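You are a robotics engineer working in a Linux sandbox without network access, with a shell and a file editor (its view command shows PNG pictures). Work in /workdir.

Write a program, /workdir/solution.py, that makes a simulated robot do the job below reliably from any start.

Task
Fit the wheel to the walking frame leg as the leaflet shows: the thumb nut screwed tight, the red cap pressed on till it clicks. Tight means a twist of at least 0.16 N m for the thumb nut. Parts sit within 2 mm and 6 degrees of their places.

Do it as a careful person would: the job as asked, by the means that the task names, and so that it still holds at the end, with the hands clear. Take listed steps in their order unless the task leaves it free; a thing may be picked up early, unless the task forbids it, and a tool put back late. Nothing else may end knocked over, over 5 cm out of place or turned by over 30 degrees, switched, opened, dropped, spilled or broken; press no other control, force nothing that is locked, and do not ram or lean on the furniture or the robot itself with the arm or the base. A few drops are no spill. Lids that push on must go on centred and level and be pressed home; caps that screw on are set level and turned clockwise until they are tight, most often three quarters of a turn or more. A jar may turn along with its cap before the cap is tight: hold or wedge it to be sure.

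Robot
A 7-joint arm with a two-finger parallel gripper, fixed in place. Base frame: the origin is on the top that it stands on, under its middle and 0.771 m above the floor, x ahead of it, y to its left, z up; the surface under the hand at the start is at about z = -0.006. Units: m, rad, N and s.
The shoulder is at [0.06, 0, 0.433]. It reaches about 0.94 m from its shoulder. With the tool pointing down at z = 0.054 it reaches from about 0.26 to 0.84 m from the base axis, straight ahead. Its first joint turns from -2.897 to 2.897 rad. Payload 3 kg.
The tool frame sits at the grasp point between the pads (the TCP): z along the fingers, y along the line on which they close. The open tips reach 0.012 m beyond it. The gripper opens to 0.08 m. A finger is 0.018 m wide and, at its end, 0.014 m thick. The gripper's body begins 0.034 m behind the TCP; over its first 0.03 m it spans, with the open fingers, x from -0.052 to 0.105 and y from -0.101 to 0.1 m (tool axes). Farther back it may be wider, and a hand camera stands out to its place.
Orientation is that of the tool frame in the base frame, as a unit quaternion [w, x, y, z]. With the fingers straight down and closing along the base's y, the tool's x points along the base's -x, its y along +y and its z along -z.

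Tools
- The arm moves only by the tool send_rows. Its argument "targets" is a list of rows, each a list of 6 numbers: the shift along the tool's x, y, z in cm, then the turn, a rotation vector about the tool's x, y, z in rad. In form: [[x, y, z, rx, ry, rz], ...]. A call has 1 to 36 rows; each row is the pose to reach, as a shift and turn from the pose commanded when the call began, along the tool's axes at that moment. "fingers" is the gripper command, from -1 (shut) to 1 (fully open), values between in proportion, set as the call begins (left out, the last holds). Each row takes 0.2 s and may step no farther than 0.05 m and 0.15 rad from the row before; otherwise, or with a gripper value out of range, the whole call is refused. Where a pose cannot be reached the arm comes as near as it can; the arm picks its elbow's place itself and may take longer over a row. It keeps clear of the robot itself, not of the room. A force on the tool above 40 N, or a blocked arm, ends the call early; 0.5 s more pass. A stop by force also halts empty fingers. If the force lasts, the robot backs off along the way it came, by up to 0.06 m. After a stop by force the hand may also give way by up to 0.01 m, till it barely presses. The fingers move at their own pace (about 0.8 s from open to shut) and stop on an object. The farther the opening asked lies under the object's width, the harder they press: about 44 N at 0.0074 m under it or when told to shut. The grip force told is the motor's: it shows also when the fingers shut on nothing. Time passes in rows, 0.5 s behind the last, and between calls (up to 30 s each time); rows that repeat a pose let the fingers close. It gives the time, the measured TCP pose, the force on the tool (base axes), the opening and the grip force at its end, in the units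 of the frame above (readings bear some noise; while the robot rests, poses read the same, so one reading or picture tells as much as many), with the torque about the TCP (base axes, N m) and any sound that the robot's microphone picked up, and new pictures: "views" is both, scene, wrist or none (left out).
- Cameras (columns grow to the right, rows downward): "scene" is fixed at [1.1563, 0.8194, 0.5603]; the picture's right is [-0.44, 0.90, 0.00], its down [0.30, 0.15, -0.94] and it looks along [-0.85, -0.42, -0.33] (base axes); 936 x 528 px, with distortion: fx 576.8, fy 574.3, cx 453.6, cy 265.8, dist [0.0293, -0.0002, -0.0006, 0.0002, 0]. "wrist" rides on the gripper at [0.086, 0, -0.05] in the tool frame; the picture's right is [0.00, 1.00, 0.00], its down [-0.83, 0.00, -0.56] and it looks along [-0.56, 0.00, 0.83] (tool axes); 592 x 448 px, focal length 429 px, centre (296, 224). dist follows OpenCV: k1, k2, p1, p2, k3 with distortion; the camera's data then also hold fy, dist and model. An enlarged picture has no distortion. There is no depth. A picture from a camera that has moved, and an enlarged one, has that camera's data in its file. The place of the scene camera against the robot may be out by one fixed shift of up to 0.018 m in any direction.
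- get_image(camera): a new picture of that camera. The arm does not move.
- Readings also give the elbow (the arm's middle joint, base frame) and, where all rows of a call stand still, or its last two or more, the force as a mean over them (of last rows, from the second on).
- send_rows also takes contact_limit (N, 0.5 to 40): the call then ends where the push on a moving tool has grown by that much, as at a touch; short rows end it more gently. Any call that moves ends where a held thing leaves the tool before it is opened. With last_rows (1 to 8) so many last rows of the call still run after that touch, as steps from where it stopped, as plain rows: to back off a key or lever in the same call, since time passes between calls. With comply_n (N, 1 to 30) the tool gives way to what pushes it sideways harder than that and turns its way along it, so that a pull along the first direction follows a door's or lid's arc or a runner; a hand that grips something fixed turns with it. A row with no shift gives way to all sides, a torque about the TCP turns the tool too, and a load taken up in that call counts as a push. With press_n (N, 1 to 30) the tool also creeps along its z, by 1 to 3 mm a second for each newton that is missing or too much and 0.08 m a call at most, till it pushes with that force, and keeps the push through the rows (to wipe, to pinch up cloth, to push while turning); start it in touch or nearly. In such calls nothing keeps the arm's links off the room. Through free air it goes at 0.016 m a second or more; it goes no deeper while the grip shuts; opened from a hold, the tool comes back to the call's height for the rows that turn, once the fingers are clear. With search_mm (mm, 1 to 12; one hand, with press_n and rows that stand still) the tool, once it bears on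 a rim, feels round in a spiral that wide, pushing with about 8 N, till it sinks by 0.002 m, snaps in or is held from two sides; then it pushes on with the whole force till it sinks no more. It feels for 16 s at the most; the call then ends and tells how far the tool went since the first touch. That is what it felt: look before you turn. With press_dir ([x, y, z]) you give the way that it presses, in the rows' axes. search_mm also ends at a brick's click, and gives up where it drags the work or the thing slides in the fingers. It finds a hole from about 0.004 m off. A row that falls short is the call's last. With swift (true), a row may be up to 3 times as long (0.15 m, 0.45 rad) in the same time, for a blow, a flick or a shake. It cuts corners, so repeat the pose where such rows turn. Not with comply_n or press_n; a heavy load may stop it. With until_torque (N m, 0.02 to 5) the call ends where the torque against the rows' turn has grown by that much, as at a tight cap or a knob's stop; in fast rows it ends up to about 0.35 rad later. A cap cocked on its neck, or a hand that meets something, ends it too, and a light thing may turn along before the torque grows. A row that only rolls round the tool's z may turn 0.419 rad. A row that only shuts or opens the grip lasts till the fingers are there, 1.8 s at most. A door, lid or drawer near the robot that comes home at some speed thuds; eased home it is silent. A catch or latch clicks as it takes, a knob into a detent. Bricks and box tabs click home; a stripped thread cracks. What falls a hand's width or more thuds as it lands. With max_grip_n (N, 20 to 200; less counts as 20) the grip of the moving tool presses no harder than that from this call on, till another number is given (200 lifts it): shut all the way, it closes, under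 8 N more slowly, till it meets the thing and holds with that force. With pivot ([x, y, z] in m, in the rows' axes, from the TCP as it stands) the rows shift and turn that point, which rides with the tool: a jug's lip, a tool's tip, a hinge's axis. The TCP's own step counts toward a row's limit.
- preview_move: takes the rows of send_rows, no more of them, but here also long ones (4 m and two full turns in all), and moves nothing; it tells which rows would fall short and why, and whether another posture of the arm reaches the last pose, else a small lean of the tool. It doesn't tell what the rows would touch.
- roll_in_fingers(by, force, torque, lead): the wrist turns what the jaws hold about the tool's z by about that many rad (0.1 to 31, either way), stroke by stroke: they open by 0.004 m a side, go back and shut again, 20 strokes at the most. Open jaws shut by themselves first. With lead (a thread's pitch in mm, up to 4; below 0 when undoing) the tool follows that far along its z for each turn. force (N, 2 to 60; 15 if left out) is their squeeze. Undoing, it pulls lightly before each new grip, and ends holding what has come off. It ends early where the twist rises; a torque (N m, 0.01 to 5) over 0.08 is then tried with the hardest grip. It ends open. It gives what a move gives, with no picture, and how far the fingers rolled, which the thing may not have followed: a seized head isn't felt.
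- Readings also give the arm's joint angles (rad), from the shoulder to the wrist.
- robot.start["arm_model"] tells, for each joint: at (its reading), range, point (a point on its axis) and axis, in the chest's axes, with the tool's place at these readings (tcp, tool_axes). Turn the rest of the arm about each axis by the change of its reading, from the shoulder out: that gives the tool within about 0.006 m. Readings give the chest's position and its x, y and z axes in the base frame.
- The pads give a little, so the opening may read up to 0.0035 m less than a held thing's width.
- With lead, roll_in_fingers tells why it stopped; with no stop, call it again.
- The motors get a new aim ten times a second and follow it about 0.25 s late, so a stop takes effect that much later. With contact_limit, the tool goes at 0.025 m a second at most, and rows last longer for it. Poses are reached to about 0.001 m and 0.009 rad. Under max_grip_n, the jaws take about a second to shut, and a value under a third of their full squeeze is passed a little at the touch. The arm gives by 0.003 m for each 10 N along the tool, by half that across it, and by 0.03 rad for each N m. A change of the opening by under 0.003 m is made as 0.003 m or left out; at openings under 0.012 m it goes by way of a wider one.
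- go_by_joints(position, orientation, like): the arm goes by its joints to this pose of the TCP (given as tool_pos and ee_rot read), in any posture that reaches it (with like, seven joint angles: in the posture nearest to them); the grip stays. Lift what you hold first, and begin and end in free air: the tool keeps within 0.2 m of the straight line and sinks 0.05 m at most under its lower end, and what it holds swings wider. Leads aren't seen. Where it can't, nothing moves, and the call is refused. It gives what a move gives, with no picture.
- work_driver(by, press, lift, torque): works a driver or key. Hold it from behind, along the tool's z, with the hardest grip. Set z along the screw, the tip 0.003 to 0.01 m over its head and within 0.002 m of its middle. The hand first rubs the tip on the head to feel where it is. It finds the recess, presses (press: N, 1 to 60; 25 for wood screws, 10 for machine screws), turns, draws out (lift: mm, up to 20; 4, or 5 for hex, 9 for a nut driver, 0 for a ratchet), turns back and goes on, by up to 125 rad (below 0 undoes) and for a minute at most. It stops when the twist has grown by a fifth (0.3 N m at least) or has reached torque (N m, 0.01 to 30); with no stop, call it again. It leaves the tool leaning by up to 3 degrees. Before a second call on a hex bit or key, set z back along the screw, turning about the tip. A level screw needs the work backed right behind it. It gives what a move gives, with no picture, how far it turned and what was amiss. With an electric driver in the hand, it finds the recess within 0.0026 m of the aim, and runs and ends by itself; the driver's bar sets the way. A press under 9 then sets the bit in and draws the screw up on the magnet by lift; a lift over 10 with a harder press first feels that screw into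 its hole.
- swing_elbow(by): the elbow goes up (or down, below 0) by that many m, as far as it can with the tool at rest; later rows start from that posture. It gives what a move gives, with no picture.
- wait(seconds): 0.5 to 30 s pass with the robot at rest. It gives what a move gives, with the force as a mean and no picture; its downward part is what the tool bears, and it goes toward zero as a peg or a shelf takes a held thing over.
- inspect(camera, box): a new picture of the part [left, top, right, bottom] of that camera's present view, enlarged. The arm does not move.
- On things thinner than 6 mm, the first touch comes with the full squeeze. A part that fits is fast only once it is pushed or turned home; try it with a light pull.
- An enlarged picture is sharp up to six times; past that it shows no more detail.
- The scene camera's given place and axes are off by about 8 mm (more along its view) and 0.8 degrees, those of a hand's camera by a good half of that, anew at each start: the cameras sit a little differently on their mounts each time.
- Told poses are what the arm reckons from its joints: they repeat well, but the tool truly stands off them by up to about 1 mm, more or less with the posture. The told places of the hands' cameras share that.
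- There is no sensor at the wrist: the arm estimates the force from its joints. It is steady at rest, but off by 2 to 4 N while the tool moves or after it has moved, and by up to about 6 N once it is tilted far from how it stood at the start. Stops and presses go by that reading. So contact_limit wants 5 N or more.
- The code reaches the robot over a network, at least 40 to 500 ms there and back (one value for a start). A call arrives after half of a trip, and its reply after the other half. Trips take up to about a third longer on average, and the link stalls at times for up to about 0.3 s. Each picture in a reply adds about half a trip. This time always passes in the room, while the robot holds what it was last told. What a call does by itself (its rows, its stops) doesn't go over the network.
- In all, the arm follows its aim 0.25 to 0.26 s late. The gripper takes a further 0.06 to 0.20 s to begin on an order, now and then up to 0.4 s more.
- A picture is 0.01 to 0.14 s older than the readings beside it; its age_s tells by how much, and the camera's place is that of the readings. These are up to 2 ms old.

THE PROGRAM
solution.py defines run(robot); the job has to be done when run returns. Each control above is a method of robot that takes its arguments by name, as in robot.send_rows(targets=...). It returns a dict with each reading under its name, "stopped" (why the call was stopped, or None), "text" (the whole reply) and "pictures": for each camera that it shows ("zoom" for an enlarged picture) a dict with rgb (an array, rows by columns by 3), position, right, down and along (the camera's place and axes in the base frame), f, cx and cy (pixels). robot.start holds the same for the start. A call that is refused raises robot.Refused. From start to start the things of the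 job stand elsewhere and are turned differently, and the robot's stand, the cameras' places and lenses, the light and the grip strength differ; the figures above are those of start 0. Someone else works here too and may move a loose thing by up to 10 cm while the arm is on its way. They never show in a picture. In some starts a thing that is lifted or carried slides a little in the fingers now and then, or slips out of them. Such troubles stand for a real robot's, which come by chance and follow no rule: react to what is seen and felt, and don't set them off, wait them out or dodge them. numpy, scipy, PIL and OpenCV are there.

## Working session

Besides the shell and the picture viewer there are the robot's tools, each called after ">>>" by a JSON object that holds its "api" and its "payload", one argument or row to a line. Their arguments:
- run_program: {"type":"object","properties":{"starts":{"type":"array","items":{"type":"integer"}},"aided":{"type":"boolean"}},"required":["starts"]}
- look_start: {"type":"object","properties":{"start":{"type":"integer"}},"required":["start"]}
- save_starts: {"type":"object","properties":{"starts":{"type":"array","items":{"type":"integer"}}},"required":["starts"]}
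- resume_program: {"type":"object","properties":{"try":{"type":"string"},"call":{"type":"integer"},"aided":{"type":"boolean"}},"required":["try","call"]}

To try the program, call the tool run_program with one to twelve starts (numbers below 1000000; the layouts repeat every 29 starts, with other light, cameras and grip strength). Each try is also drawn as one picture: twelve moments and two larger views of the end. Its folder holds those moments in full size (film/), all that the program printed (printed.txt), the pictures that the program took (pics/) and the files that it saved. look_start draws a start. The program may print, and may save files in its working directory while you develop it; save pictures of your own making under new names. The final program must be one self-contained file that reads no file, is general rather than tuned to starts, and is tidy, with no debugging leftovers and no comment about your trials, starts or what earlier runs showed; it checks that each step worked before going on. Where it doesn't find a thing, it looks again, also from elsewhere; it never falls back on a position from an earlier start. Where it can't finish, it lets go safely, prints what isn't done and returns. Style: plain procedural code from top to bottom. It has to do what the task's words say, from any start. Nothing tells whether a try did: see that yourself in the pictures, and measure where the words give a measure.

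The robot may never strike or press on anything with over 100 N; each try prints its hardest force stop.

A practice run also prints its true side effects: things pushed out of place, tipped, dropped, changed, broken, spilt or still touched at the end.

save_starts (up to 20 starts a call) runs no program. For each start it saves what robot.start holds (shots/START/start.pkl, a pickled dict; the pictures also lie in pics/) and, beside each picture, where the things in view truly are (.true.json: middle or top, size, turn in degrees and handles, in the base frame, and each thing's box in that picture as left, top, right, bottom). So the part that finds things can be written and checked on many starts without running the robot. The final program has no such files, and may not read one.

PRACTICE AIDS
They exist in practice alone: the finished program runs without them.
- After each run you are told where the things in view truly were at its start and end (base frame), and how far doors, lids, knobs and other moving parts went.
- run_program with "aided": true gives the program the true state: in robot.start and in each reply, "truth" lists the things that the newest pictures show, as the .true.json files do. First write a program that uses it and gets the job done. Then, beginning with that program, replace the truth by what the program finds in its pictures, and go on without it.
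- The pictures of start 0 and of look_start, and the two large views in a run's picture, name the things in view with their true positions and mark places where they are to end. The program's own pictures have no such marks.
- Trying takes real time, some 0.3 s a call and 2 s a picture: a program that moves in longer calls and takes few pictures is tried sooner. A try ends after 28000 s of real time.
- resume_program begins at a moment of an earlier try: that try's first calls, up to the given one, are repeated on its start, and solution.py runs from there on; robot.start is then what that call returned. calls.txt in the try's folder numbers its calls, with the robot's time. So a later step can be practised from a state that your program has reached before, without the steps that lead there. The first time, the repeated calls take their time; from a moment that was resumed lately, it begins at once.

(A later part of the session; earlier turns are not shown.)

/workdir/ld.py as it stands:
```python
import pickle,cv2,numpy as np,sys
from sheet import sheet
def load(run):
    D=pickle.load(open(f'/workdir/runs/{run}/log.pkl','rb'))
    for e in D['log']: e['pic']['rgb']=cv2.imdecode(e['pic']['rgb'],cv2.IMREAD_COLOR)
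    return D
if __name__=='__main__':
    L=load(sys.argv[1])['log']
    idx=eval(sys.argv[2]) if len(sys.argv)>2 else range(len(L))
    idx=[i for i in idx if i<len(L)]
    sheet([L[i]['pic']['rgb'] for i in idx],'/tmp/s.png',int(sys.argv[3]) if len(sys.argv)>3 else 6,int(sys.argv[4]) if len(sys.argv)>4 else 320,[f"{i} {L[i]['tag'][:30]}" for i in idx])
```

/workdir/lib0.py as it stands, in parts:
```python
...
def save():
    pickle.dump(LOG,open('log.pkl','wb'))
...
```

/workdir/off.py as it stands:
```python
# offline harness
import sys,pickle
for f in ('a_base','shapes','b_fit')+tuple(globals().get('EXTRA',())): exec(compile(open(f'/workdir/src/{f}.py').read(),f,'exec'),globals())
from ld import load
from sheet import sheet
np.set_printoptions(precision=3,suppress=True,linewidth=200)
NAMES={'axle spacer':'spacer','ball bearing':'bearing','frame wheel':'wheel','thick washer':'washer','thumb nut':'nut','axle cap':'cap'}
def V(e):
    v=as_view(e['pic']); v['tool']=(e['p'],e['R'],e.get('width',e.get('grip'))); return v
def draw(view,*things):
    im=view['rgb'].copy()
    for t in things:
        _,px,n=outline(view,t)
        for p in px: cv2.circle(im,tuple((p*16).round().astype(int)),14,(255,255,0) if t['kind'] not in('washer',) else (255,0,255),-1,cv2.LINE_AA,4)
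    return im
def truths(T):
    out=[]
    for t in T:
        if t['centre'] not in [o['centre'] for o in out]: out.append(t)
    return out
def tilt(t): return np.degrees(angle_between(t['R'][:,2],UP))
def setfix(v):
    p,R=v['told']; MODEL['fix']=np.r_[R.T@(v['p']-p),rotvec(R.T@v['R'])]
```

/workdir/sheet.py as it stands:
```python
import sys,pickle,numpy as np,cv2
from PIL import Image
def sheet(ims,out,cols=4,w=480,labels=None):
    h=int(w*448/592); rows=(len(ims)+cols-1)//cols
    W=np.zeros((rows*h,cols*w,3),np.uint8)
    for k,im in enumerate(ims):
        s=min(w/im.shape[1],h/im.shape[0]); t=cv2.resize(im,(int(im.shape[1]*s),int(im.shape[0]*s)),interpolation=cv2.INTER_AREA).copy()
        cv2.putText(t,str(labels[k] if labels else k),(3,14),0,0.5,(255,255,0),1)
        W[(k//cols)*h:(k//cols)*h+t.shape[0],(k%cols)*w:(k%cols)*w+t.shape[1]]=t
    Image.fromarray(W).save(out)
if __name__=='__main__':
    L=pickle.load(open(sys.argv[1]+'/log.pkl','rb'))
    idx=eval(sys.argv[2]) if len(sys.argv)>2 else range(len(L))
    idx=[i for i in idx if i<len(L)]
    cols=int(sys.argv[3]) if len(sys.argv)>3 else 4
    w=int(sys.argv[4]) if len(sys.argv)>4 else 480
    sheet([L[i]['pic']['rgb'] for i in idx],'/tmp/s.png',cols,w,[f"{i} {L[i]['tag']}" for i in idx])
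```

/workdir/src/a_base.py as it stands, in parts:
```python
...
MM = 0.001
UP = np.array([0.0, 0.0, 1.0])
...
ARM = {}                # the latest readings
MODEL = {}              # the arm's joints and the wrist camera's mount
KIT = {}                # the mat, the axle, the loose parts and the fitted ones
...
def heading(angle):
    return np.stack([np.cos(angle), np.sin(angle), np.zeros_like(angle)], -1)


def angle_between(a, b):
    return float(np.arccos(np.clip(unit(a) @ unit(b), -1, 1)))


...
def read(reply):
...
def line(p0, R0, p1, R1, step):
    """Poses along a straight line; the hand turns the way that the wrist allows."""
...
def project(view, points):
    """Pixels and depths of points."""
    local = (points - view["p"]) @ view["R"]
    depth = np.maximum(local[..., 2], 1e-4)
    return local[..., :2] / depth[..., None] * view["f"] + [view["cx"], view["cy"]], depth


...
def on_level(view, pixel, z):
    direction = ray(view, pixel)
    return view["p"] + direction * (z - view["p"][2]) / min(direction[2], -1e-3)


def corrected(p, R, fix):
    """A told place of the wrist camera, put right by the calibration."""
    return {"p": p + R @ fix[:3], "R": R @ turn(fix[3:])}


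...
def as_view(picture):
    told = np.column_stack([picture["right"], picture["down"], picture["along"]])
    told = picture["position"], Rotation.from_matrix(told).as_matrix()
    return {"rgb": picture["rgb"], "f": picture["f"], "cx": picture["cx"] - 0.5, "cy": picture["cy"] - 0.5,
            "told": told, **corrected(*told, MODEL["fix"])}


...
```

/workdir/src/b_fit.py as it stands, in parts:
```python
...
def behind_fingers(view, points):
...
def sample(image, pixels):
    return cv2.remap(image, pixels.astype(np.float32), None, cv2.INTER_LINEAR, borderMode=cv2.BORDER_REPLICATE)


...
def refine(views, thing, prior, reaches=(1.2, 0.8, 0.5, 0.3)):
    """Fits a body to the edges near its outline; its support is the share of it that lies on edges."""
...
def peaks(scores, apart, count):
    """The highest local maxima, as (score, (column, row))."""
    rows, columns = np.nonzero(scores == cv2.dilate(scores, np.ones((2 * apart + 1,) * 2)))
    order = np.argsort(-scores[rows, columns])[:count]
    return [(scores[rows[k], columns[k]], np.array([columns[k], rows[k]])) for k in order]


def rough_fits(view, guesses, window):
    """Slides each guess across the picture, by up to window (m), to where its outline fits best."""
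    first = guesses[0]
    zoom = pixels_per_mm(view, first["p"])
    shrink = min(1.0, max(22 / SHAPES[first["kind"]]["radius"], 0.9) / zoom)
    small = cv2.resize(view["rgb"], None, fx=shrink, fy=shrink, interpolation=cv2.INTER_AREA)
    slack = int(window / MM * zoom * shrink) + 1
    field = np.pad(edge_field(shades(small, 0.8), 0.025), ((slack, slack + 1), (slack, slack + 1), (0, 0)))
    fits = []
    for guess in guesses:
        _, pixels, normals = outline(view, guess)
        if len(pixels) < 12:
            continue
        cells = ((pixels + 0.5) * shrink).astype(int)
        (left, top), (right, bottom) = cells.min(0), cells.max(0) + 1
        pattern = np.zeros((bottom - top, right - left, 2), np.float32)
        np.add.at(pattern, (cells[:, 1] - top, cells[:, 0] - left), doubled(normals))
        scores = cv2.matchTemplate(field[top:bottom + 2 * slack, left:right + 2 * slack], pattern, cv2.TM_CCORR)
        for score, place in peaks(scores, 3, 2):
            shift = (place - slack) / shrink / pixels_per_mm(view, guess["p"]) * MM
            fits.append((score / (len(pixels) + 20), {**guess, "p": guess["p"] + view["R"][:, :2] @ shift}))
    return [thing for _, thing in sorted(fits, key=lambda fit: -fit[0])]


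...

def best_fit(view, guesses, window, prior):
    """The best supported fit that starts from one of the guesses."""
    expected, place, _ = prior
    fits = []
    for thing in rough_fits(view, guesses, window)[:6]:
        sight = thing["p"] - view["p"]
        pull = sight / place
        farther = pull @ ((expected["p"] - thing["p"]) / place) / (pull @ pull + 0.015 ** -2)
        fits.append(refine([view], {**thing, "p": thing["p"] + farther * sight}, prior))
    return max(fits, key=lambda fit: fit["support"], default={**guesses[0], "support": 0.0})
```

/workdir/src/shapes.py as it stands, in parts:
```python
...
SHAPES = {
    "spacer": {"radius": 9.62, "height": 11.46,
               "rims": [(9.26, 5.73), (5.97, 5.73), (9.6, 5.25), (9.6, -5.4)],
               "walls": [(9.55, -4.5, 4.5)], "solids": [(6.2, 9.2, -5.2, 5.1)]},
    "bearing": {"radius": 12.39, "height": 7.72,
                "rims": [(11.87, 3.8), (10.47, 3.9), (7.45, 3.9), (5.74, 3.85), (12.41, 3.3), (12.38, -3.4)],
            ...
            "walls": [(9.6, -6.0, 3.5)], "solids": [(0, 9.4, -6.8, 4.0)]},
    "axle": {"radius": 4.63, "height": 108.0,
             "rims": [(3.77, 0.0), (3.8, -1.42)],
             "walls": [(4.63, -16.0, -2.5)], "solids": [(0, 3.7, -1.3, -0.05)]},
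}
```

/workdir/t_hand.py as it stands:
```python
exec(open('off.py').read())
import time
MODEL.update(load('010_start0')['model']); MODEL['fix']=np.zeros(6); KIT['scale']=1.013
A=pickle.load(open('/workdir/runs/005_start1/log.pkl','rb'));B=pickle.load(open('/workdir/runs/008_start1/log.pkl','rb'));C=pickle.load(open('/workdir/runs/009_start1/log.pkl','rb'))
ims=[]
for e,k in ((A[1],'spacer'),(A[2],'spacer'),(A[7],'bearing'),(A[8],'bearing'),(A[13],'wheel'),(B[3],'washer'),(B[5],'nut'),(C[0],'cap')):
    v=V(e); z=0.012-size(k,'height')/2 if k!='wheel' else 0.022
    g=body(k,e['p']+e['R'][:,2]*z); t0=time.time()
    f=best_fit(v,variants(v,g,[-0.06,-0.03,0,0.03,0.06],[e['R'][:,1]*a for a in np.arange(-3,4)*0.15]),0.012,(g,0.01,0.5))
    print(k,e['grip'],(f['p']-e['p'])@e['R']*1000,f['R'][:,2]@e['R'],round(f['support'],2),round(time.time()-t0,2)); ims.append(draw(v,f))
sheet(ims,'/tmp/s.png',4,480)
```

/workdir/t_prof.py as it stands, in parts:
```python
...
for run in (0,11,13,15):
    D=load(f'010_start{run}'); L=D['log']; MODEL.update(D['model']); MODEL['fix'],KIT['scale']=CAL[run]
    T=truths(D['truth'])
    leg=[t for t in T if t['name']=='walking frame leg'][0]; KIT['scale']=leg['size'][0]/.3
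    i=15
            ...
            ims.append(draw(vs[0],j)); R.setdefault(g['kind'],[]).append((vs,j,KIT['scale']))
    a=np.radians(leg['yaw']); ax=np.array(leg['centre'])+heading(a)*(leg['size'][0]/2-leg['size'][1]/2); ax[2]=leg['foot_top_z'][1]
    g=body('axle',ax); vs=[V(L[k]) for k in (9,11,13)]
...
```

View /tmp/s.png

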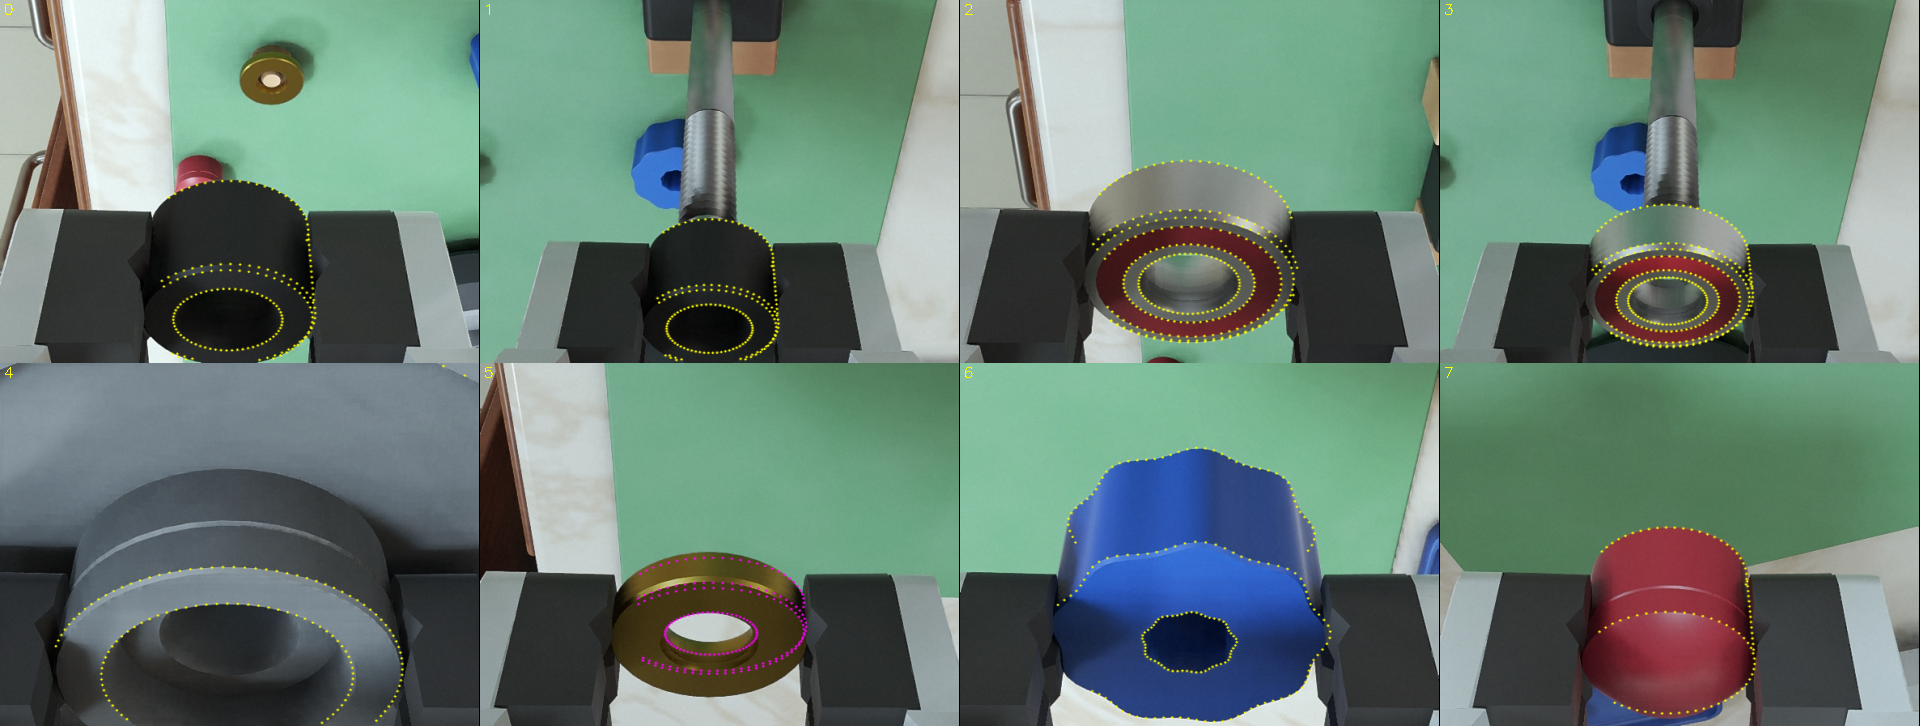

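```bash
cd /workdir && python3 - <<'E'
s=open('src/shapes.py').read()
s=s.replace('"radius": 4.63','"radius": 4.68').replace('[(3.77, 0.0), (3.8, -1.42)]','[(3.82, 0.0), (3.85, -1.42)]').replace('(4.63, -16.0','(4.68, -16.0')
open('src/shapes.py','w').write(s)
s=open('src/b_fit.py').read()
s=s[:s.index('def best_fit')]+'''def alike(a, b, distance, angle):
    return np.linalg.norm(a["p"] - b["p"]) < distance and angle_between(a["R"][:, 2], b["R"][:, 2]) < angle


def best_fit(view, guesses, window, prior):
    """The best supported fit that starts from one of the guesses."""
    expected, place, _ = prior
    tried, best = [], {**guesses[0], "support": 0.0}
    for thing in rough_fits(view, guesses, window):
        sight = thing["p"] - view["p"]
        pull = sight / place
        thing["p"] = thing["p"] + sight * (pull @ ((expected["p"] - thing["p"]) / place)) / (pull @ pull + 0.015 ** -2)
        if not any(alike(thing, other, 1.5 * MM, 0.1) for other in tried):
            tried.append(thing)
            best = max(best, refine([view], thing, prior), key=lambda fit: fit["support"])
        if len(tried) >= (4 if best["support"] > 0.7 else 14):
            break
    return best
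'''
s=s.replace('max(22 / SHAPES','max(30 / SHAPES')
open('src/b_fit.py','w').write(s)
E
python3 t_hand.py
cat > t_geo.py <<'E'
exec(open('off.py').read())
CAL=pickle.load(open('cal.pkl','rb'))
ims=[];im2=[]
for run in (0,11,13,15):
    D=load(f'010_start{run}'); L=D['log']; MODEL.update(D['model']); MODEL['fix'],sc=CAL[run]
    leg=[t for t in D['truth'] if t['name']=='walking frame leg'][0]
    a=np.radians(leg['yaw']); u=heading(a); w=np.cross(UP,u); ax=np.array(leg['centre'])+u*(leg['size'][0]/2-leg['size'][1]/2); ax[2]=leg['foot_top_z'][0]
    if run in (11,):
      for i in (0,1):
        U,W=np.meshgrid(np.arange(-320,80,0.25),np.arange(60,-60,-0.25)); P=ax+sc*MM*(U[...,None]*u+W[...,None]*w+22*UP)
        v=V(L[i]); im=sample(v['rgb'],project(v,P)[0]).copy()
        for x in range(-320,80,20): cv2.line(im,((x+320)*4,0),((x+320)*4,480),(255,255,0),1); cv2.putText(im,str(x),((x+320)*4+2,12),0,0.45,(0,0,0),1)
        for y in range(-60,60,20): cv2.line(im,(0,(60-y)*4),(1600,(60-y)*4),(255,255,0),1)
        ims.append(im)
    v=V(L[0]); im=v['rgb'].copy()
    for z,c in ((0.07,(0,255,255)),(0.10,(255,255,0))):
        C=np.array([[-0.22,-0.12,z],[0.15,-0.12,z],[0.15,0.22,z],[-0.22,0.22,z]])
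        cv2.polylines(im,[project(v,C)[0].astype(np.int32)],True,c,1)
    im2.append(cv2.resize(im,(400,303)))
from PIL import Image
Image.fromarray(np.vstack(ims+[np.hstack(im2)])).save('/tmp/s.png')
E
python3 t_geo.py
```

```text
spacer 0.0182 [ 3.229 -1.815  5.816] [-0.001  0.003 -1.   ] 0.75 0.15
spacer 0.0182 [ 3.271 -1.669  5.91 ] [-0.003 -0.    -1.   ] 0.7 0.16
bearing 0.0236 [ 3.502 -1.316  7.913] [ 0.005 -0.    -1.   ] 0.85 0.15
bearing 0.0236 [ 3.473 -1.649  7.944] [ 0.008 -0.002 -1.   ] 0.78 0.15
wheel 0.0376 [ 3.059 -2.116 17.629] [ 0.01   0.008 -1.   ] 0.72 0.17
washer 0.022 [ 3.543 -1.604  6.595] [ 0.003  0.003 -1.   ] 0.77 0.14
nut 0.0308 [ 3.101 -2.304 12.962] [ 0.052 -0.003 -0.999] 0.84 0.22
cap 0.0186 [ 3.342 -1.972  6.454] [ 0.003  0.002 -1.   ] 0.73 0.13
```

View /tmp/s.png

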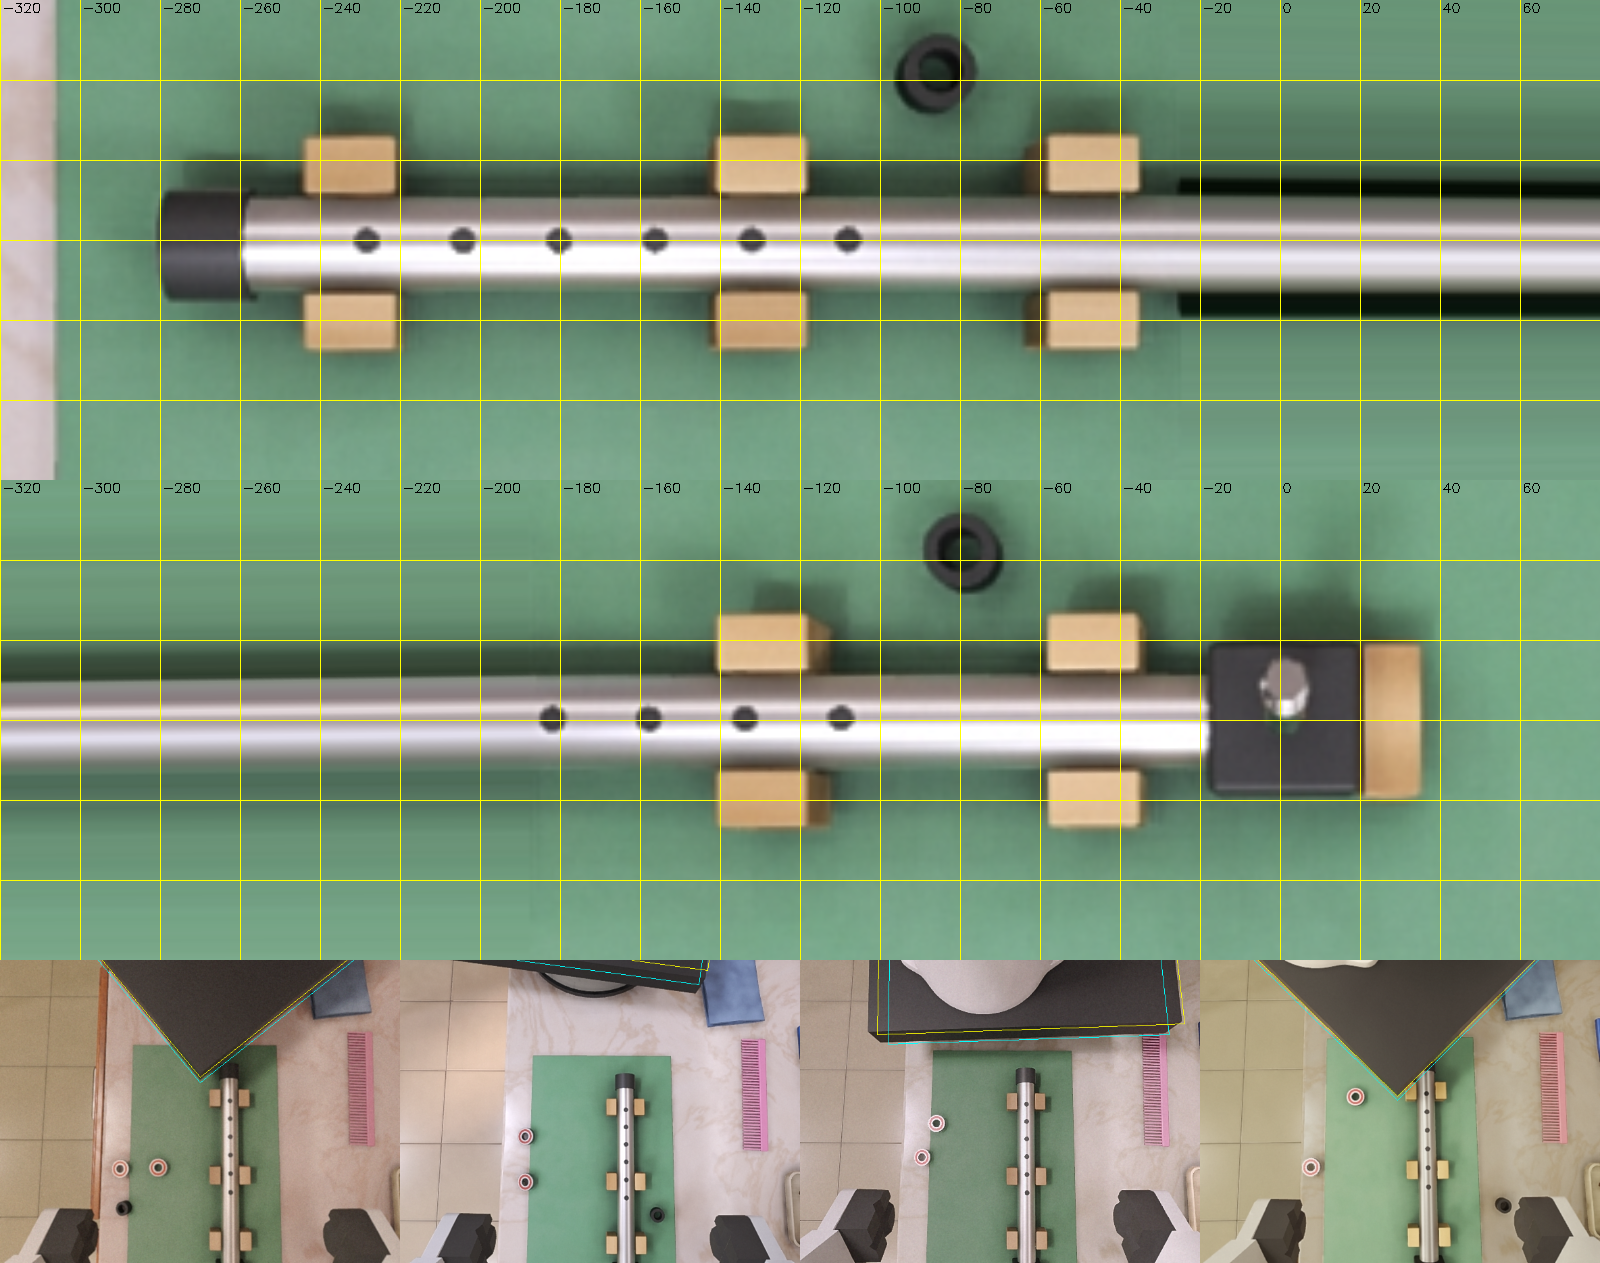

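```bash
cd /workdir
python3 - <<'E'
s=open('src/a_base.py').read()
s=s.replace('''            "told": told, **corrected(*told, MODEL["fix"])}''','''            "told": told, "tool": (ARM["p"], ARM["R"], ARM["width"]), **corrected(*told, MODEL["fix"])}''')
open('src/a_base.py','w').write(s)
s=open('off.py').read()
s=s.replace("from ld import load","ARM.update(p=np.zeros(3),R=np.eye(3),width=0.08)\nfrom ld import load")
open('off.py','w').write(s)
E
cat > src/c_spot.py <<'E'


# ----------------------------------------------------------------- spotting

def laid_out(view, points):
    """The picture's log colours at points of a level, and which of these it shows."""
    pixels, depth = project(view, points)
    seen = np.all((pixels > 0) & (pixels < np.array(view["rgb"].shape[1::-1]) - 1), -1) & (depth > 0.01)
    return np.log(sample(view["rgb"], pixels).astype(np.float32) + 12), seen


def level_grid(middle, reach, cell, z):
    steps = np.arange(-reach, reach, cell)
    x, y = np.meshgrid(middle[0] + steps, middle[1] + steps)
    return np.dstack([x, y, np.full_like(x, z)])


def find_mat(views, middle, reach, z):
    """The mat is the largest green patch. Notes its middle, its axes and its half sizes."""
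    cell = reach / 250
    points = level_grid(middle, reach, cell, z)
    green = np.zeros(points.shape[:2], np.uint8)
    for view in views:
        colours, seen = laid_out(view, points)
        seen &= (np.hypot(points[..., 0], points[..., 1]) < 1.0) & (colours.max(2) > np.log(50))
        tint = cv2.GaussianBlur(colours[..., 1] - np.maximum(colours[..., 0], colours[..., 2] - 0.15), (0, 0), 1)
        ranked = np.sort(tint[seen])
        if len(ranked) * cell ** 2 > 0.06:
            plain, strong = ranked[len(ranked) // 3], ranked[-int(0.02 / cell ** 2)]
            green |= seen & (tint > max((plain + strong) / 2, plain + 0.08))
    green = cv2.morphologyEx(green, cv2.MORPH_OPEN, np.ones((3, 3)))
    green = cv2.morphologyEx(green, cv2.MORPH_CLOSE, np.ones((7, 7)))
    count, labels, stats, _ = cv2.connectedComponentsWithStats(green)
    if count < 2 or stats[1:, cv2.CC_STAT_AREA].max() * cell ** 2 < 0.02:
        return False
    patch = points[labels == 1 + np.argmax(stats[1:, cv2.CC_STAT_AREA])][:, :2]
    (x, y), (length, width), degrees = cv2.minAreaRect(patch.astype(np.float32))
    along = heading(np.radians(degrees + 90 * (length < width)))
    along *= np.sign(along @ ([x, y, 0] - MODEL["shoulder"]))
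    KIT.update(mat_middle=np.array([x, y, 0]), mat_axes=np.column_stack([along, np.cross(UP, along), UP]),
               mat_half=np.array([max(length, width), min(length, width)]) / 2)
    return True


def on_mat(points):
    """Points in the mat's axes: along it and away from the robot, across it, and up."""
    return (points - KIT["mat_middle"] - UP * KIT["mat_z"]) @ KIT["mat_axes"]


def from_mat(along, across, up=0.0):
    return KIT["mat_middle"] + KIT["mat_axes"] @ [along, across, KIT["mat_z"] + up]


def spots(view, kind):
    """Places where the picture shows a round patch of this kind's tint and size, best first."""
    mix, ring, plain_rings, height, least = MARKS[kind]
    z = KIT["mat_z"] + height * MM
    cell = max(1.0, ring / 12)
    points = level_grid(on_level(view, (view["cx"], view["cy"]), z), 0.34, cell * MM, z)
    colours, seen = laid_out(view, points)
    tint = cv2.GaussianBlur(colours @ np.float32(mix), (0, 0), 0.8)

    def around(radius):
        return np.array([np.roll(tint, np.round(radius / cell * step[:2]).astype(int), (0, 1))
                         for step in heading(np.arange(12) * np.pi / 6)])

    contrast = around(ring) - np.max([around(radius) for radius in plain_rings], 0)
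    scores = np.partition(contrast, 3, 0)[3] * cv2.erode(seen.astype(np.uint8), np.ones((21, 21)))
    found = [(score, points[row, column]) for score, (column, row) in peaks(scores, 10, 8) if score > least]
    return [(score, point) for score, point in found if not behind_fingers(view, point[None])[0]]
E
cat >> src/shapes.py <<'E'

# How each kind shows from above: a mix of log red, green and blue, the radius (mm) at which that
# is strong, radii at which it is weak, the height (mm), and the least contrast worth a closer look.
DARK = (-1 / 3, -1 / 3, -1 / 3)
MARKS = {
    "washer": ((0, 1, -1), 8.5, (1, 16), 11, 0.1),
    "nut": ((-1, 0, 1), 11, (21,), 13, 0.2),
    "cap": ((1, -1, 0), 5, (15,), 11, 0.2),
    "bearing": ((1, -1, 0), 9, (2, 16), 6, 0.02),
    "spacer": (DARK, 7.5, (15,), 8, 0.2),
    "wheel": (DARK, 54, (33, 70), 27, 0.1),
    "axle": (DARK, 13, (32,), 28, 0.2),
}
E
cat > t_spot.py <<'E'
EXTRA=('c_spot',)
exec(open('off.py').read())
import time,json
for s in list(range(20))+list(range(29,49)):
    st=pickle.load(open(f'shots/{s}/start.pkl','rb')); MODEL.update(shoulder=np.array([.06,0,.43]),fix=np.zeros(6))
    leg=[t for t in json.load(open(f'shots/{s}/pics/000_scene.true.json'))['things'] if t['name']=='walking frame leg'][0]
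    a=np.radians(leg['yaw']); u=heading(a); w=np.cross(UP,u); c=np.array(leg['centre'])+leg['size'][0]/.3*(0.131*u-0.0335*w)
    ok=find_mat([as_view(st['pictures']['scene'])],np.zeros(3),1.0,0.0); e=KIT['mat_middle']-c
    print(s,f"{e@u*1000:.0f} {e@w*1000:.0f} {np.degrees(angle_between(u,KIT['mat_axes'][:,0])):.0f} {KIT['mat_half']*2}",end=' | ')
print()
for run in (0,11,13,15):
    D=load(f'010_start{run}'); L=D['log']; MODEL.update(D['model']); MODEL['fix']=np.zeros(6); KIT['mat_z']=0.0
    T=truths(D['truth']); vs=[V(e) for e in L[:3]]
    leg=[t for t in T if t['name']=='walking frame leg'][0]; a=np.radians(leg['yaw']); u=heading(a); w=np.cross(UP,u); ax=np.array(leg['centre'])+u*(leg['size'][0]/2-leg['size'][1]/2)
    find_mat(vs,KIT['mat_middle']*0+ax,0.5,0.0); e=KIT['mat_middle']-ax; print(run,'mat',f"{e@u*1000:.0f} {e@w*1000:.0f} {np.degrees(angle_between(u,KIT['mat_axes'][:,0])):.1f} {KIT['mat_half']*2}")
    P=[(NAMES[t['name']],np.array(t['centre'])) for t in T if t['name'] in NAMES]+[('axle',ax)]
    for k in MARKS:
        out=''; t0=time.time()
        for v in vs:
            for sc,p in spots(v,k)[:4]:
                n,q=min(P,key=lambda x:np.hypot(*(x[1]-p)[:2])); d=np.hypot(*(q-p)[:2])*1000
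                out+=f" {sc:.2f}"+(('*' if n==k else n[:2])+f'{d:.0f}' if d<20 else '?')
            out+=' |'
        print('  ',k,out,round(time.time()-t0,2))
E
python3 t_spot.py
```

```text
0 10 10 0 [0.628 0.212] | 1 13 -1 0 [0.628 0.207] | 2 -0 -13 1 [0.644 0.214] | 3 25 27 1 [0.619 0.208] | 4 22 -7 1 [0.64  0.217] | 5 0 -23 0 [0.63  0.208] | 6 35 -23 2 [0.573 0.203] | 7 -32 -5 0 [0.658 0.216] | 8 17 2 0 [0.621 0.203] | 9 -49 33 1 [0.668 0.214] | 10 17 -34 1 [0.602 0.198] | 11 -48 3 0 [0.648 0.212] | 12 -12 -13 0 [0.66  0.219] | 13 -2 10 0 [0.617 0.205] | 14 29 -19 0 [0.603 0.198] | 15 -9 9 0 [0.655 0.217] | 16 23 -26 1 [0.59  0.202] | 17 42 -2 1 [0.601 0.207] | 18 25 -4 0 [0.649 0.215] | 19 87 -1 1 [0.511 0.215] | 29 -7 12 0 [0.63  0.215] | 30 -72 3 1 [0.678 0.221] | 31 15 -15 0 [0.632 0.208] | 32 -27 15 1 [0.641 0.208] | 33 13 -5 1 [0.648 0.218] | 34 3 -0 1 [0.646 0.212] | 35 -29 5 1 [0.637 0.211] | 36 -4 -38 1 [0.652 0.212] | 37 -18 8 0 [0.617 0.206] | 38 5 22 0 [0.649 0.216] | 39 21 3 0 [0.604 0.201] | 40 21 -11 0 [0.609 0.202] | 41 -15 6 1 [0.653 0.216] | 42 7 5 0 [0.604 0.202] | 43 71 -49 1 [0.569 0.196] | 44 7 -0 0 [0.649 0.214] | 45 -7 -9 1 [0.617 0.204] | 46 -37 30 0 [0.662 0.221] | 47 23 18 0 [0.629 0.21 ] | 48 -15 11 1 [0.649 0.216] | 
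0 mat -0 -30 0.2 [0.621 0.207]
   washer  | 0.66*5 | 0.45*6 | 0.32
   nut  | 0.61*6 0.50? | 0.46? 0.45? 0.40? | 0.19
   cap  0.30? 0.21? 0.21? 0.20? | 1.13*9 0.50wa5 0.22be11 | 1.17*8 0.54? 0.53? 0.38wa5 | 0.19
   bearing  0.42*5 0.10*4 | 0.54*5 0.13*4 0.11wa5 | | 0.21
   spacer  1.08*7 0.34? 0.28? 0.27? | 1.03*6 0.36? 0.33ca10 0.33? | 0.40wh7 0.28? 0.27ca12 0.26? | 0.21
   wheel  | | 0.34*9 | 0.01
   axle  0.34? 0.20? | 0.52*15 0.46nu17 0.38? 0.34? | 0.30? 0.26? 0.24? 0.23? | 0.17
11 mat 7 -30 0.1 [0.607 0.2  ]
   washer  | 0.55*6 | 0.54*10 | 0.21
   nut  | 0.77*4 0.57? | 0.69*7 0.64? 0.58? 0.51? | 0.2
   cap  0.29? 0.26sp3 0.24? 0.23be2 | 1.21*5 0.66wa6 0.33be10 0.25? | 1.21*9 0.76? 0.74? 0.56wa10 | 0.19
   bearing  0.16*7 0.14*4 0.03sp5 0.03? | 0.28*10 0.11wa6 0.03sp9 | | 0.26
   spacer  0.54*3 0.36be11 0.34? 0.31be15 | 0.61*11 0.46be18 0.36ca3 0.31? | 0.58wh20 0.37? 0.36? 0.30? | 0.2
   wheel  | | 0.26*4 | 0.01
   axle  0.57sp19 0.35? 0.29? 0.28sp13 | 0.51nu9 0.48*12 0.46sp18 0.41? | 0.47nu13 0.37wh7 0.33? 0.29? | 0.17
13 mat -2 -32 0.3 [0.606 0.2  ]
   washer  | 0.84*6 | 0.32*5 | 0.21
   nut  | 0.72*11 0.51? | 0.58*10 0.54? 0.42? 0.40? | 0.2
   cap  0.24? 0.20? | 1.22*6 0.54wa6 0.20? | 1.19*5 0.63? 0.62? 0.41wa4 | 0.19
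   bearing  0.20*5 0.10*5 0.02? | 0.17*4 0.07wa4 | | 0.21
   spacer  0.45? 0.38? 0.36? 0.32? | 0.51*6 0.33nu4 0.33wa11 0.31? | 0.43wh9 0.36? 0.35wa12 0.26? | 0.2
   wheel  | | 0.32*9 | 0.01
   axle  0.36? 0.30? 0.21? 0.20? | 0.45? 0.36? 0.36*15 0.26? | 0.38nu17 0.37? 0.34? 0.32? | 0.16
15 mat -1 -31 0.3 [0.646 0.213]
   washer  | 1.44*5 | 0.76*5 | 0.29
   nut  | 0.75*4 0.41? | 0.70*4 0.55? 0.50? 0.43? | 0.19
   cap  | 1.23*10 0.47wa5 0.21? | 1.25*6 0.46? 0.46? 0.38wa4 | 0.2
   bearing  0.51*4 0.11*7 0.02? | 0.18*6 0.10wa4 | | 0.2
   spacer  0.85*7 0.29? 0.28? 0.26? | 0.80*7 0.52wa4 0.34ca9 0.31? | 0.51wh12 0.32ca10 0.30wa14 0.28? | 0.19
   wheel  | | 0.25*8 | 0.01
   axle  0.41? 0.24? 0.23? 0.21? | 0.60*7 0.36? 0.27wa13 0.26? | 0.33? 0.25wh12 0.25? 0.25? | 0.16
```

```bash
cd /workdir && python3 - <<'E'
import json,pickle,numpy as np
for s in range(20):
    T=json.load(open(f'shots/{s}/pics/000_scene.true.json'))['things']; st=pickle.load(open(f'shots/{s}/start.pkl','rb'))
    leg=[t for t in T if t['name']=='walking frame leg'][0]; a=np.radians(leg['yaw']); ax=np.array(leg['centre'][:2])+0.131*np.array([np.cos(a),np.sin(a)])-[.06,0]
    p=np.array(st['tool_pos'])-[.06,0,0]; Rm=np.array([[np.cos(a),np.sin(a)],[-np.sin(a),np.cos(a)]])
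    print(s,'axle az %.0f r %.2f legyaw %.0f'%(np.degrees(np.arctan2(ax[1],ax[0])),np.hypot(*ax),leg['yaw']),'tcp az %.0f r %.2f z %.2f'%(np.degrees(np.arctan2(p[1],p[0])),np.hypot(*p[:2]),p[2]),'rel',np.round(Rm@(p[:2]-ax),2),np.round(st['ee_rot'],2),round(st['joint angles'][6],2))
print(st['arm_model']['range'],st['arm_model']['point'][:2])
E
grep -h "roll_" runs/008_start1/out.txt | cut -c1-420 | head -5; grep -h -i "heard\|stopped\|out of reach" runs/00[5-9]_start1/out.txt runs/010*/out.txt | sed 's/.*}//' | cut -c1-200 | sort | uniq -c | sort -rn | head -20
```

```text
0 axle az 64 r 0.48 legyaw 51 tcp az 59 r 0.45 z 0.32 rel [-0.02 -0.04] [0. 0. 1. 0.] 1.02
1 axle az 2 r 0.47 legyaw -4 tcp az 28 r 0.51 z 0.26 rel [-0.03  0.22] [0. 0. 1. 0.] 0.49
2 axle az 90 r 0.53 legyaw 75 tcp az 47 r 0.41 z 0.27 rel [-0.16 -0.32] [0. 0. 1. 0.] 0.82
3 axle az 70 r 0.49 legyaw 56 tcp az 20 r 0.46 z 0.28 rel [-0.11 -0.39] [0. 0. 1. 0.] 0.34
4 axle az -1 r 0.43 legyaw -11 tcp az 10 r 0.50 z 0.28 rel [0.04 0.1 ] [0. 0. 1. 0.] 0.17
5 axle az -81 r 0.52 legyaw -82 tcp az -114 r 0.52 z 0.33 rel [-0.08 -0.28] [0. 0. 1. 0.] -1.98
6 axle az 23 r 0.39 legyaw 13 tcp az 23 r 0.50 z 0.28 rel [0.11 0.02] [ 0. -0.  1.  0.] 0.4
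7 axle az 51 r 0.41 legyaw 36 tcp az 78 r 0.53 z 0.28 rel [-0.    0.25] [0. 0. 1. 0.] 1.37
8 axle az -87 r 0.45 legyaw -86 tcp az -101 r 0.38 z 0.35 rel [-0.08 -0.09] [ 0. -0.  1.  0.] -1.76
9 axle az 86 r 0.52 legyaw 75 tcp az 32 r 0.51 z 0.28 rel [-0.14 -0.45] [-0.  0.  1.  0.] 0.56
10 axle az 63 r 0.47 legyaw 48 tcp az 20 r 0.43 z 0.25 rel [-0.08 -0.33] [0. 0. 1. 0.] 0.34
11 axle az -84 r 0.51 legyaw -82 tcp az -107 r 0.41 z 0.32 rel [-0.14 -0.16] [ 0.  0.  1. -0.] -1.87
12 axle az 70 r 0.48 legyaw 54 tcp az 60 r 0.45 z 0.35 rel [-0.01 -0.08] [ 0. -0.  1.  0.] 1.03
13 axle az 6 r 0.39 legyaw -2 tcp az -43 r 0.41 z 0.24 rel [-0.07 -0.32] [0. 0. 1. 0.] -0.75
14 axle az 3 r 0.45 legyaw -4 tcp az -51 r 0.42 z 0.35 rel [-0.17 -0.36] [0. 0. 1. 0.] -0.89
15 axle az 62 r 0.46 legyaw 45 tcp az 80 r 0.47 z 0.25 rel [-0.05  0.14] [0. 0. 1. 0.] 1.4
16 axle az 87 r 0.61 legyaw 75 tcp az 99 r 0.49 z 0.25 rel [-0.16  0.07] [0. 0. 1. 0.] 1.67
17 axle az 2 r 0.47 legyaw -5 tcp az 31 r 0.48 z 0.33 rel [-0.08  0.23] [0. 0. 1. 0.] 0.55
18 axle az 93 r 0.52 legyaw 81 tcp az 66 r 0.43 z 0.25 rel [-0.1  -0.22] [0. 0. 1. 0.] 1.15
19 axle az 65 r 0.43 legyaw 51 tcp az 35 r 0.51 z 0.31 rel [ 0.08 -0.24] [0. 0. 1. 0.] 0.62
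[[-2.86234, 2.86234], [-1.72788, 1.72788], [-2.86234, 2.86234], [0.10472, 3.03687], [-2.86234, 2.86234], [-0.57596, 3.12414], [-3.64774, 2.07694]] [[0.06, 0.0, 0.0], [0.06, 0.0, 0.0]]
      1 touch t=78.7 [0.5297, 0.0195, 0.0862] F [1.1, 0.1, -0.5] M [-0.12, 0.36, 0.04] q [0.14, 0.86, -0.14, 1.74, 0.17, 1.37, -0.02] w 0.0125 0.0 STOP stopped in row 15: the force on the tool changed by as m
      1 touch t=148.7 [0.5271, 0.0198, 0.0851] F [-0.3, 0.5, 2.3] M [-0.1, -0.05, 0.01] q [1.14, 0.95, -0.91, 2.3, 1.41, 0.7, -0.79] w 0.0129 0.2 STOP stopped in row 25: the force on the tool changed by as mu
      1 thumb nut down t=97.9 [0.6079, 0.0014, 0.0458] F [-2.3, -0.9, 6.5] M [-0.02, 0.12, -0.05] w 0.0524 0.7 STOP stopped in row 4: the force on the tool passed its limit at 48 N (the readings are from afte
      1 thick washer down t=81.5 [0.582, -0.0546, 0.0598] F [-1.3, 0.4, 0.0] M [-0.26, -0.09, -0.01] w 0.0521 0.0  out of reach, approached as far as the arm can: row 6 (row 6: joint 5, 6 at its end (1 is at 
      1 st t=335.3 [0.5254, 0.0197, 0.1016] F [-0.8, 0.2, 0.4] M [0.0, 0.01, 0.03] q [-0.12, 0.51, 0.11, 2.45, -0.25, 0.17, -0.79] w 0.0483 0.1 STOP mean force: [-0.7, 0.15, 0.3] / fingers rolled: 7.121 / str
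      1 roll t=335.3 [0.5255, 0.0196, 0.1016] F [-0.8, 0.2, 0.4] M [0.0, 0.01, 0.03] q [-0.12, 0.51, 0.11, 2.45, -0.25, 0.17, -0.79] w 0.0483 0.0 STOP mean force: [-0.7, 0.15, 0.3] / fingers rolled: 7.121 / s
      1 roll t=109.0 [0.5256, 0.0201, 0.0771] F [-0.7, 0.4, 0.5] M [-0.07, 0.0, -0.07] w 0.0 22.7 STOP the jaws are shut, and hold nothing mean force: [-0.65, 0.43, 0.53] / stops so far: 1, the hardest at 48 
      1 push t=83.9 [0.5323, 0.02, 0.0586] F [0.2, 0.6, 2.0] M [-0.21, 0.24, 0.0] q [0.14, 0.93, -0.13, 1.7, 0.17, 1.34, -0.02] w 0.0125 0.0 STOP mean force: [-3.48, -0.99, 25.8] / stopped in row 21: the forc
      1 push t=365.5 [0.526, 0.0188, 0.1118] F [-1.4, -0.9, 13.0] M [-0.02, 0.25, -0.01] q [0.04, 0.47, -0.0, 2.46, -0.01, 0.21, 0.13] w 0.0186 29.5  mean force: [-1.48, -0.84, 13.07] / heard: snap
      1 lift t=84.6 [0.5829, -0.0574, 0.0689] F [0.3, -0.8, 0.1] M [0.03, 0.04, -0.12] w 0.0 21.5  out of reach, approached as far as the arm can: row 1 (row 1: joint 5, 6 at its end (1 is at the shoulder); s
      1 lift t=129.8 [0.2957, -0.0584, 0.1535] F [-0.5, 0.0, 0.3] M [-0.08, 0.02, 0.01] q [1.13, 0.14, -0.98, 3.04, 1.28, 0.12, -3.62] w 0.0 22.2  out of reach, approached as far as the arm can: row 1 (row 1:
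      1 lift t=119.6 [0.6031, -0.0592, 0.1052] F [-0.6, 0.4, 0.7] M [-0.17, 0.11, -0.08] w 0.0 22.9  out of reach, approached as far as the arm can: row 1 (row 1: joint 5, 6 at its end (1 is at the shoulder);
      1 lift t=101.2 [0.6053, 0.001, 0.0532] F [0.0, -0.7, -0.3] M [0.05, 0.04, -0.06] w 0.0 23.0  out of reach, approached as far as the arm can: row 1 (row 1: joint 5, 6 at its end (1 is at the shoulder); s
      1 insert t=74.2 [0.5284, 0.0202, 0.12] F [-1.6, -1.1, 2.3] M [0.18, -0.14, -0.07] w 0.0239 29.0 STOP stopped in row 3: the force on the tool changed by as much as was asked; the commanded pose now lies 
      1 insert t=54.1 [0.527, 0.0198, 0.1404] F [0.4, -1.0, 0.5] M [0.03, 0.07, 0.01] w 0.0376 29.0 STOP stopped in row 3: the force on the tool changed by as much as was asked; the commanded pose now lies on
      1 insert t=37.3 [0.526, 0.0194, 0.1162] F [-0.9, 0.6, -2.3] M [-0.13, -0.15, 0.02] w 0.0236 28.6 STOP stopped in row 3: the force on the tool changed by as much as was asked; the commanded pose now lies
      1 insert t=359.2 [0.5255, 0.0185, 0.113] F [0.6, -0.5, 0.2] M [0.02, 0.18, -0.07] q [0.04, 0.47, -0.0, 2.46, -0.02, 0.22, 0.13] w 0.0186 28.9 STOP stopped in row 7: the force on the tool changed by as m
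      1 insert t=193.6 [0.5271, 0.0192, 0.1096] F [-4.9, -0.9, 3.0] M [-0.11, 0.06, 0.0] q [1.16, 0.88, -0.95, 2.33, 1.33, 0.71, -0.76] w 0.0308 29.3 STOP stopped in row 9: the force on the tool changed by as
      1 insert t=138.9 [0.5282, 0.0202, 0.1169] F [-1.6, -0.8, 2.2] M [0.07, 0.01, -0.09] q [1.2, 0.9, -0.99, 2.34, 1.33, 0.73, -0.75] w 0.0 22.3 STOP stopped in row 10: the force on the tool changed by as mu
      1 insert t=103.4 [0.5273, 0.0197, 0.078] F [-0.4, 0.5, 0.4] M [0.03, 0.1, 0.06] q [0.14, 0.58, -0.06, 2.41, 0.21, 0.16, -0.04] w 0.0376 28.9 STOP stopped in row 19: the force on the tool changed by as m
```

```bash
cd /workdir && grep -h " roll \| st \| twist\| test" runs/008_start1/out.txt runs/009_start1/out.txt | sed 's/.*\] w /w /' | cut -c1-420 | head -12; grep -h " push " runs/007_start1/out.txt | sed 's/.*\] w /w /' | cut -c1-700; grep -h "out of reach" runs/005_start1/out.txt | head -1| sed 's/.*\] w /w /' | cut -c1-500
```

```text
w 0.0483 0.0 STOP mean force: [-0.7, 0.15, 0.3] / fingers rolled: 7.121 / strokes: 5 / stopped: the twist at the wrist rose to the torque asked for
w 0.0483 0.1 STOP mean force: [-0.7, 0.15, 0.3] / fingers rolled: 7.121 / strokes: 5 / stopped: the twist at the wrist rose to the torque asked for
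w 0.0521 0.0  out of reach, approached as far as the arm can: row 6 (row 6: joint 5, 6 at its end (1 is at the shoulder); short by 0.01 m and 0.017 rad) / joints allow a turn about the tool's z of: [4.887, -0.698]
```

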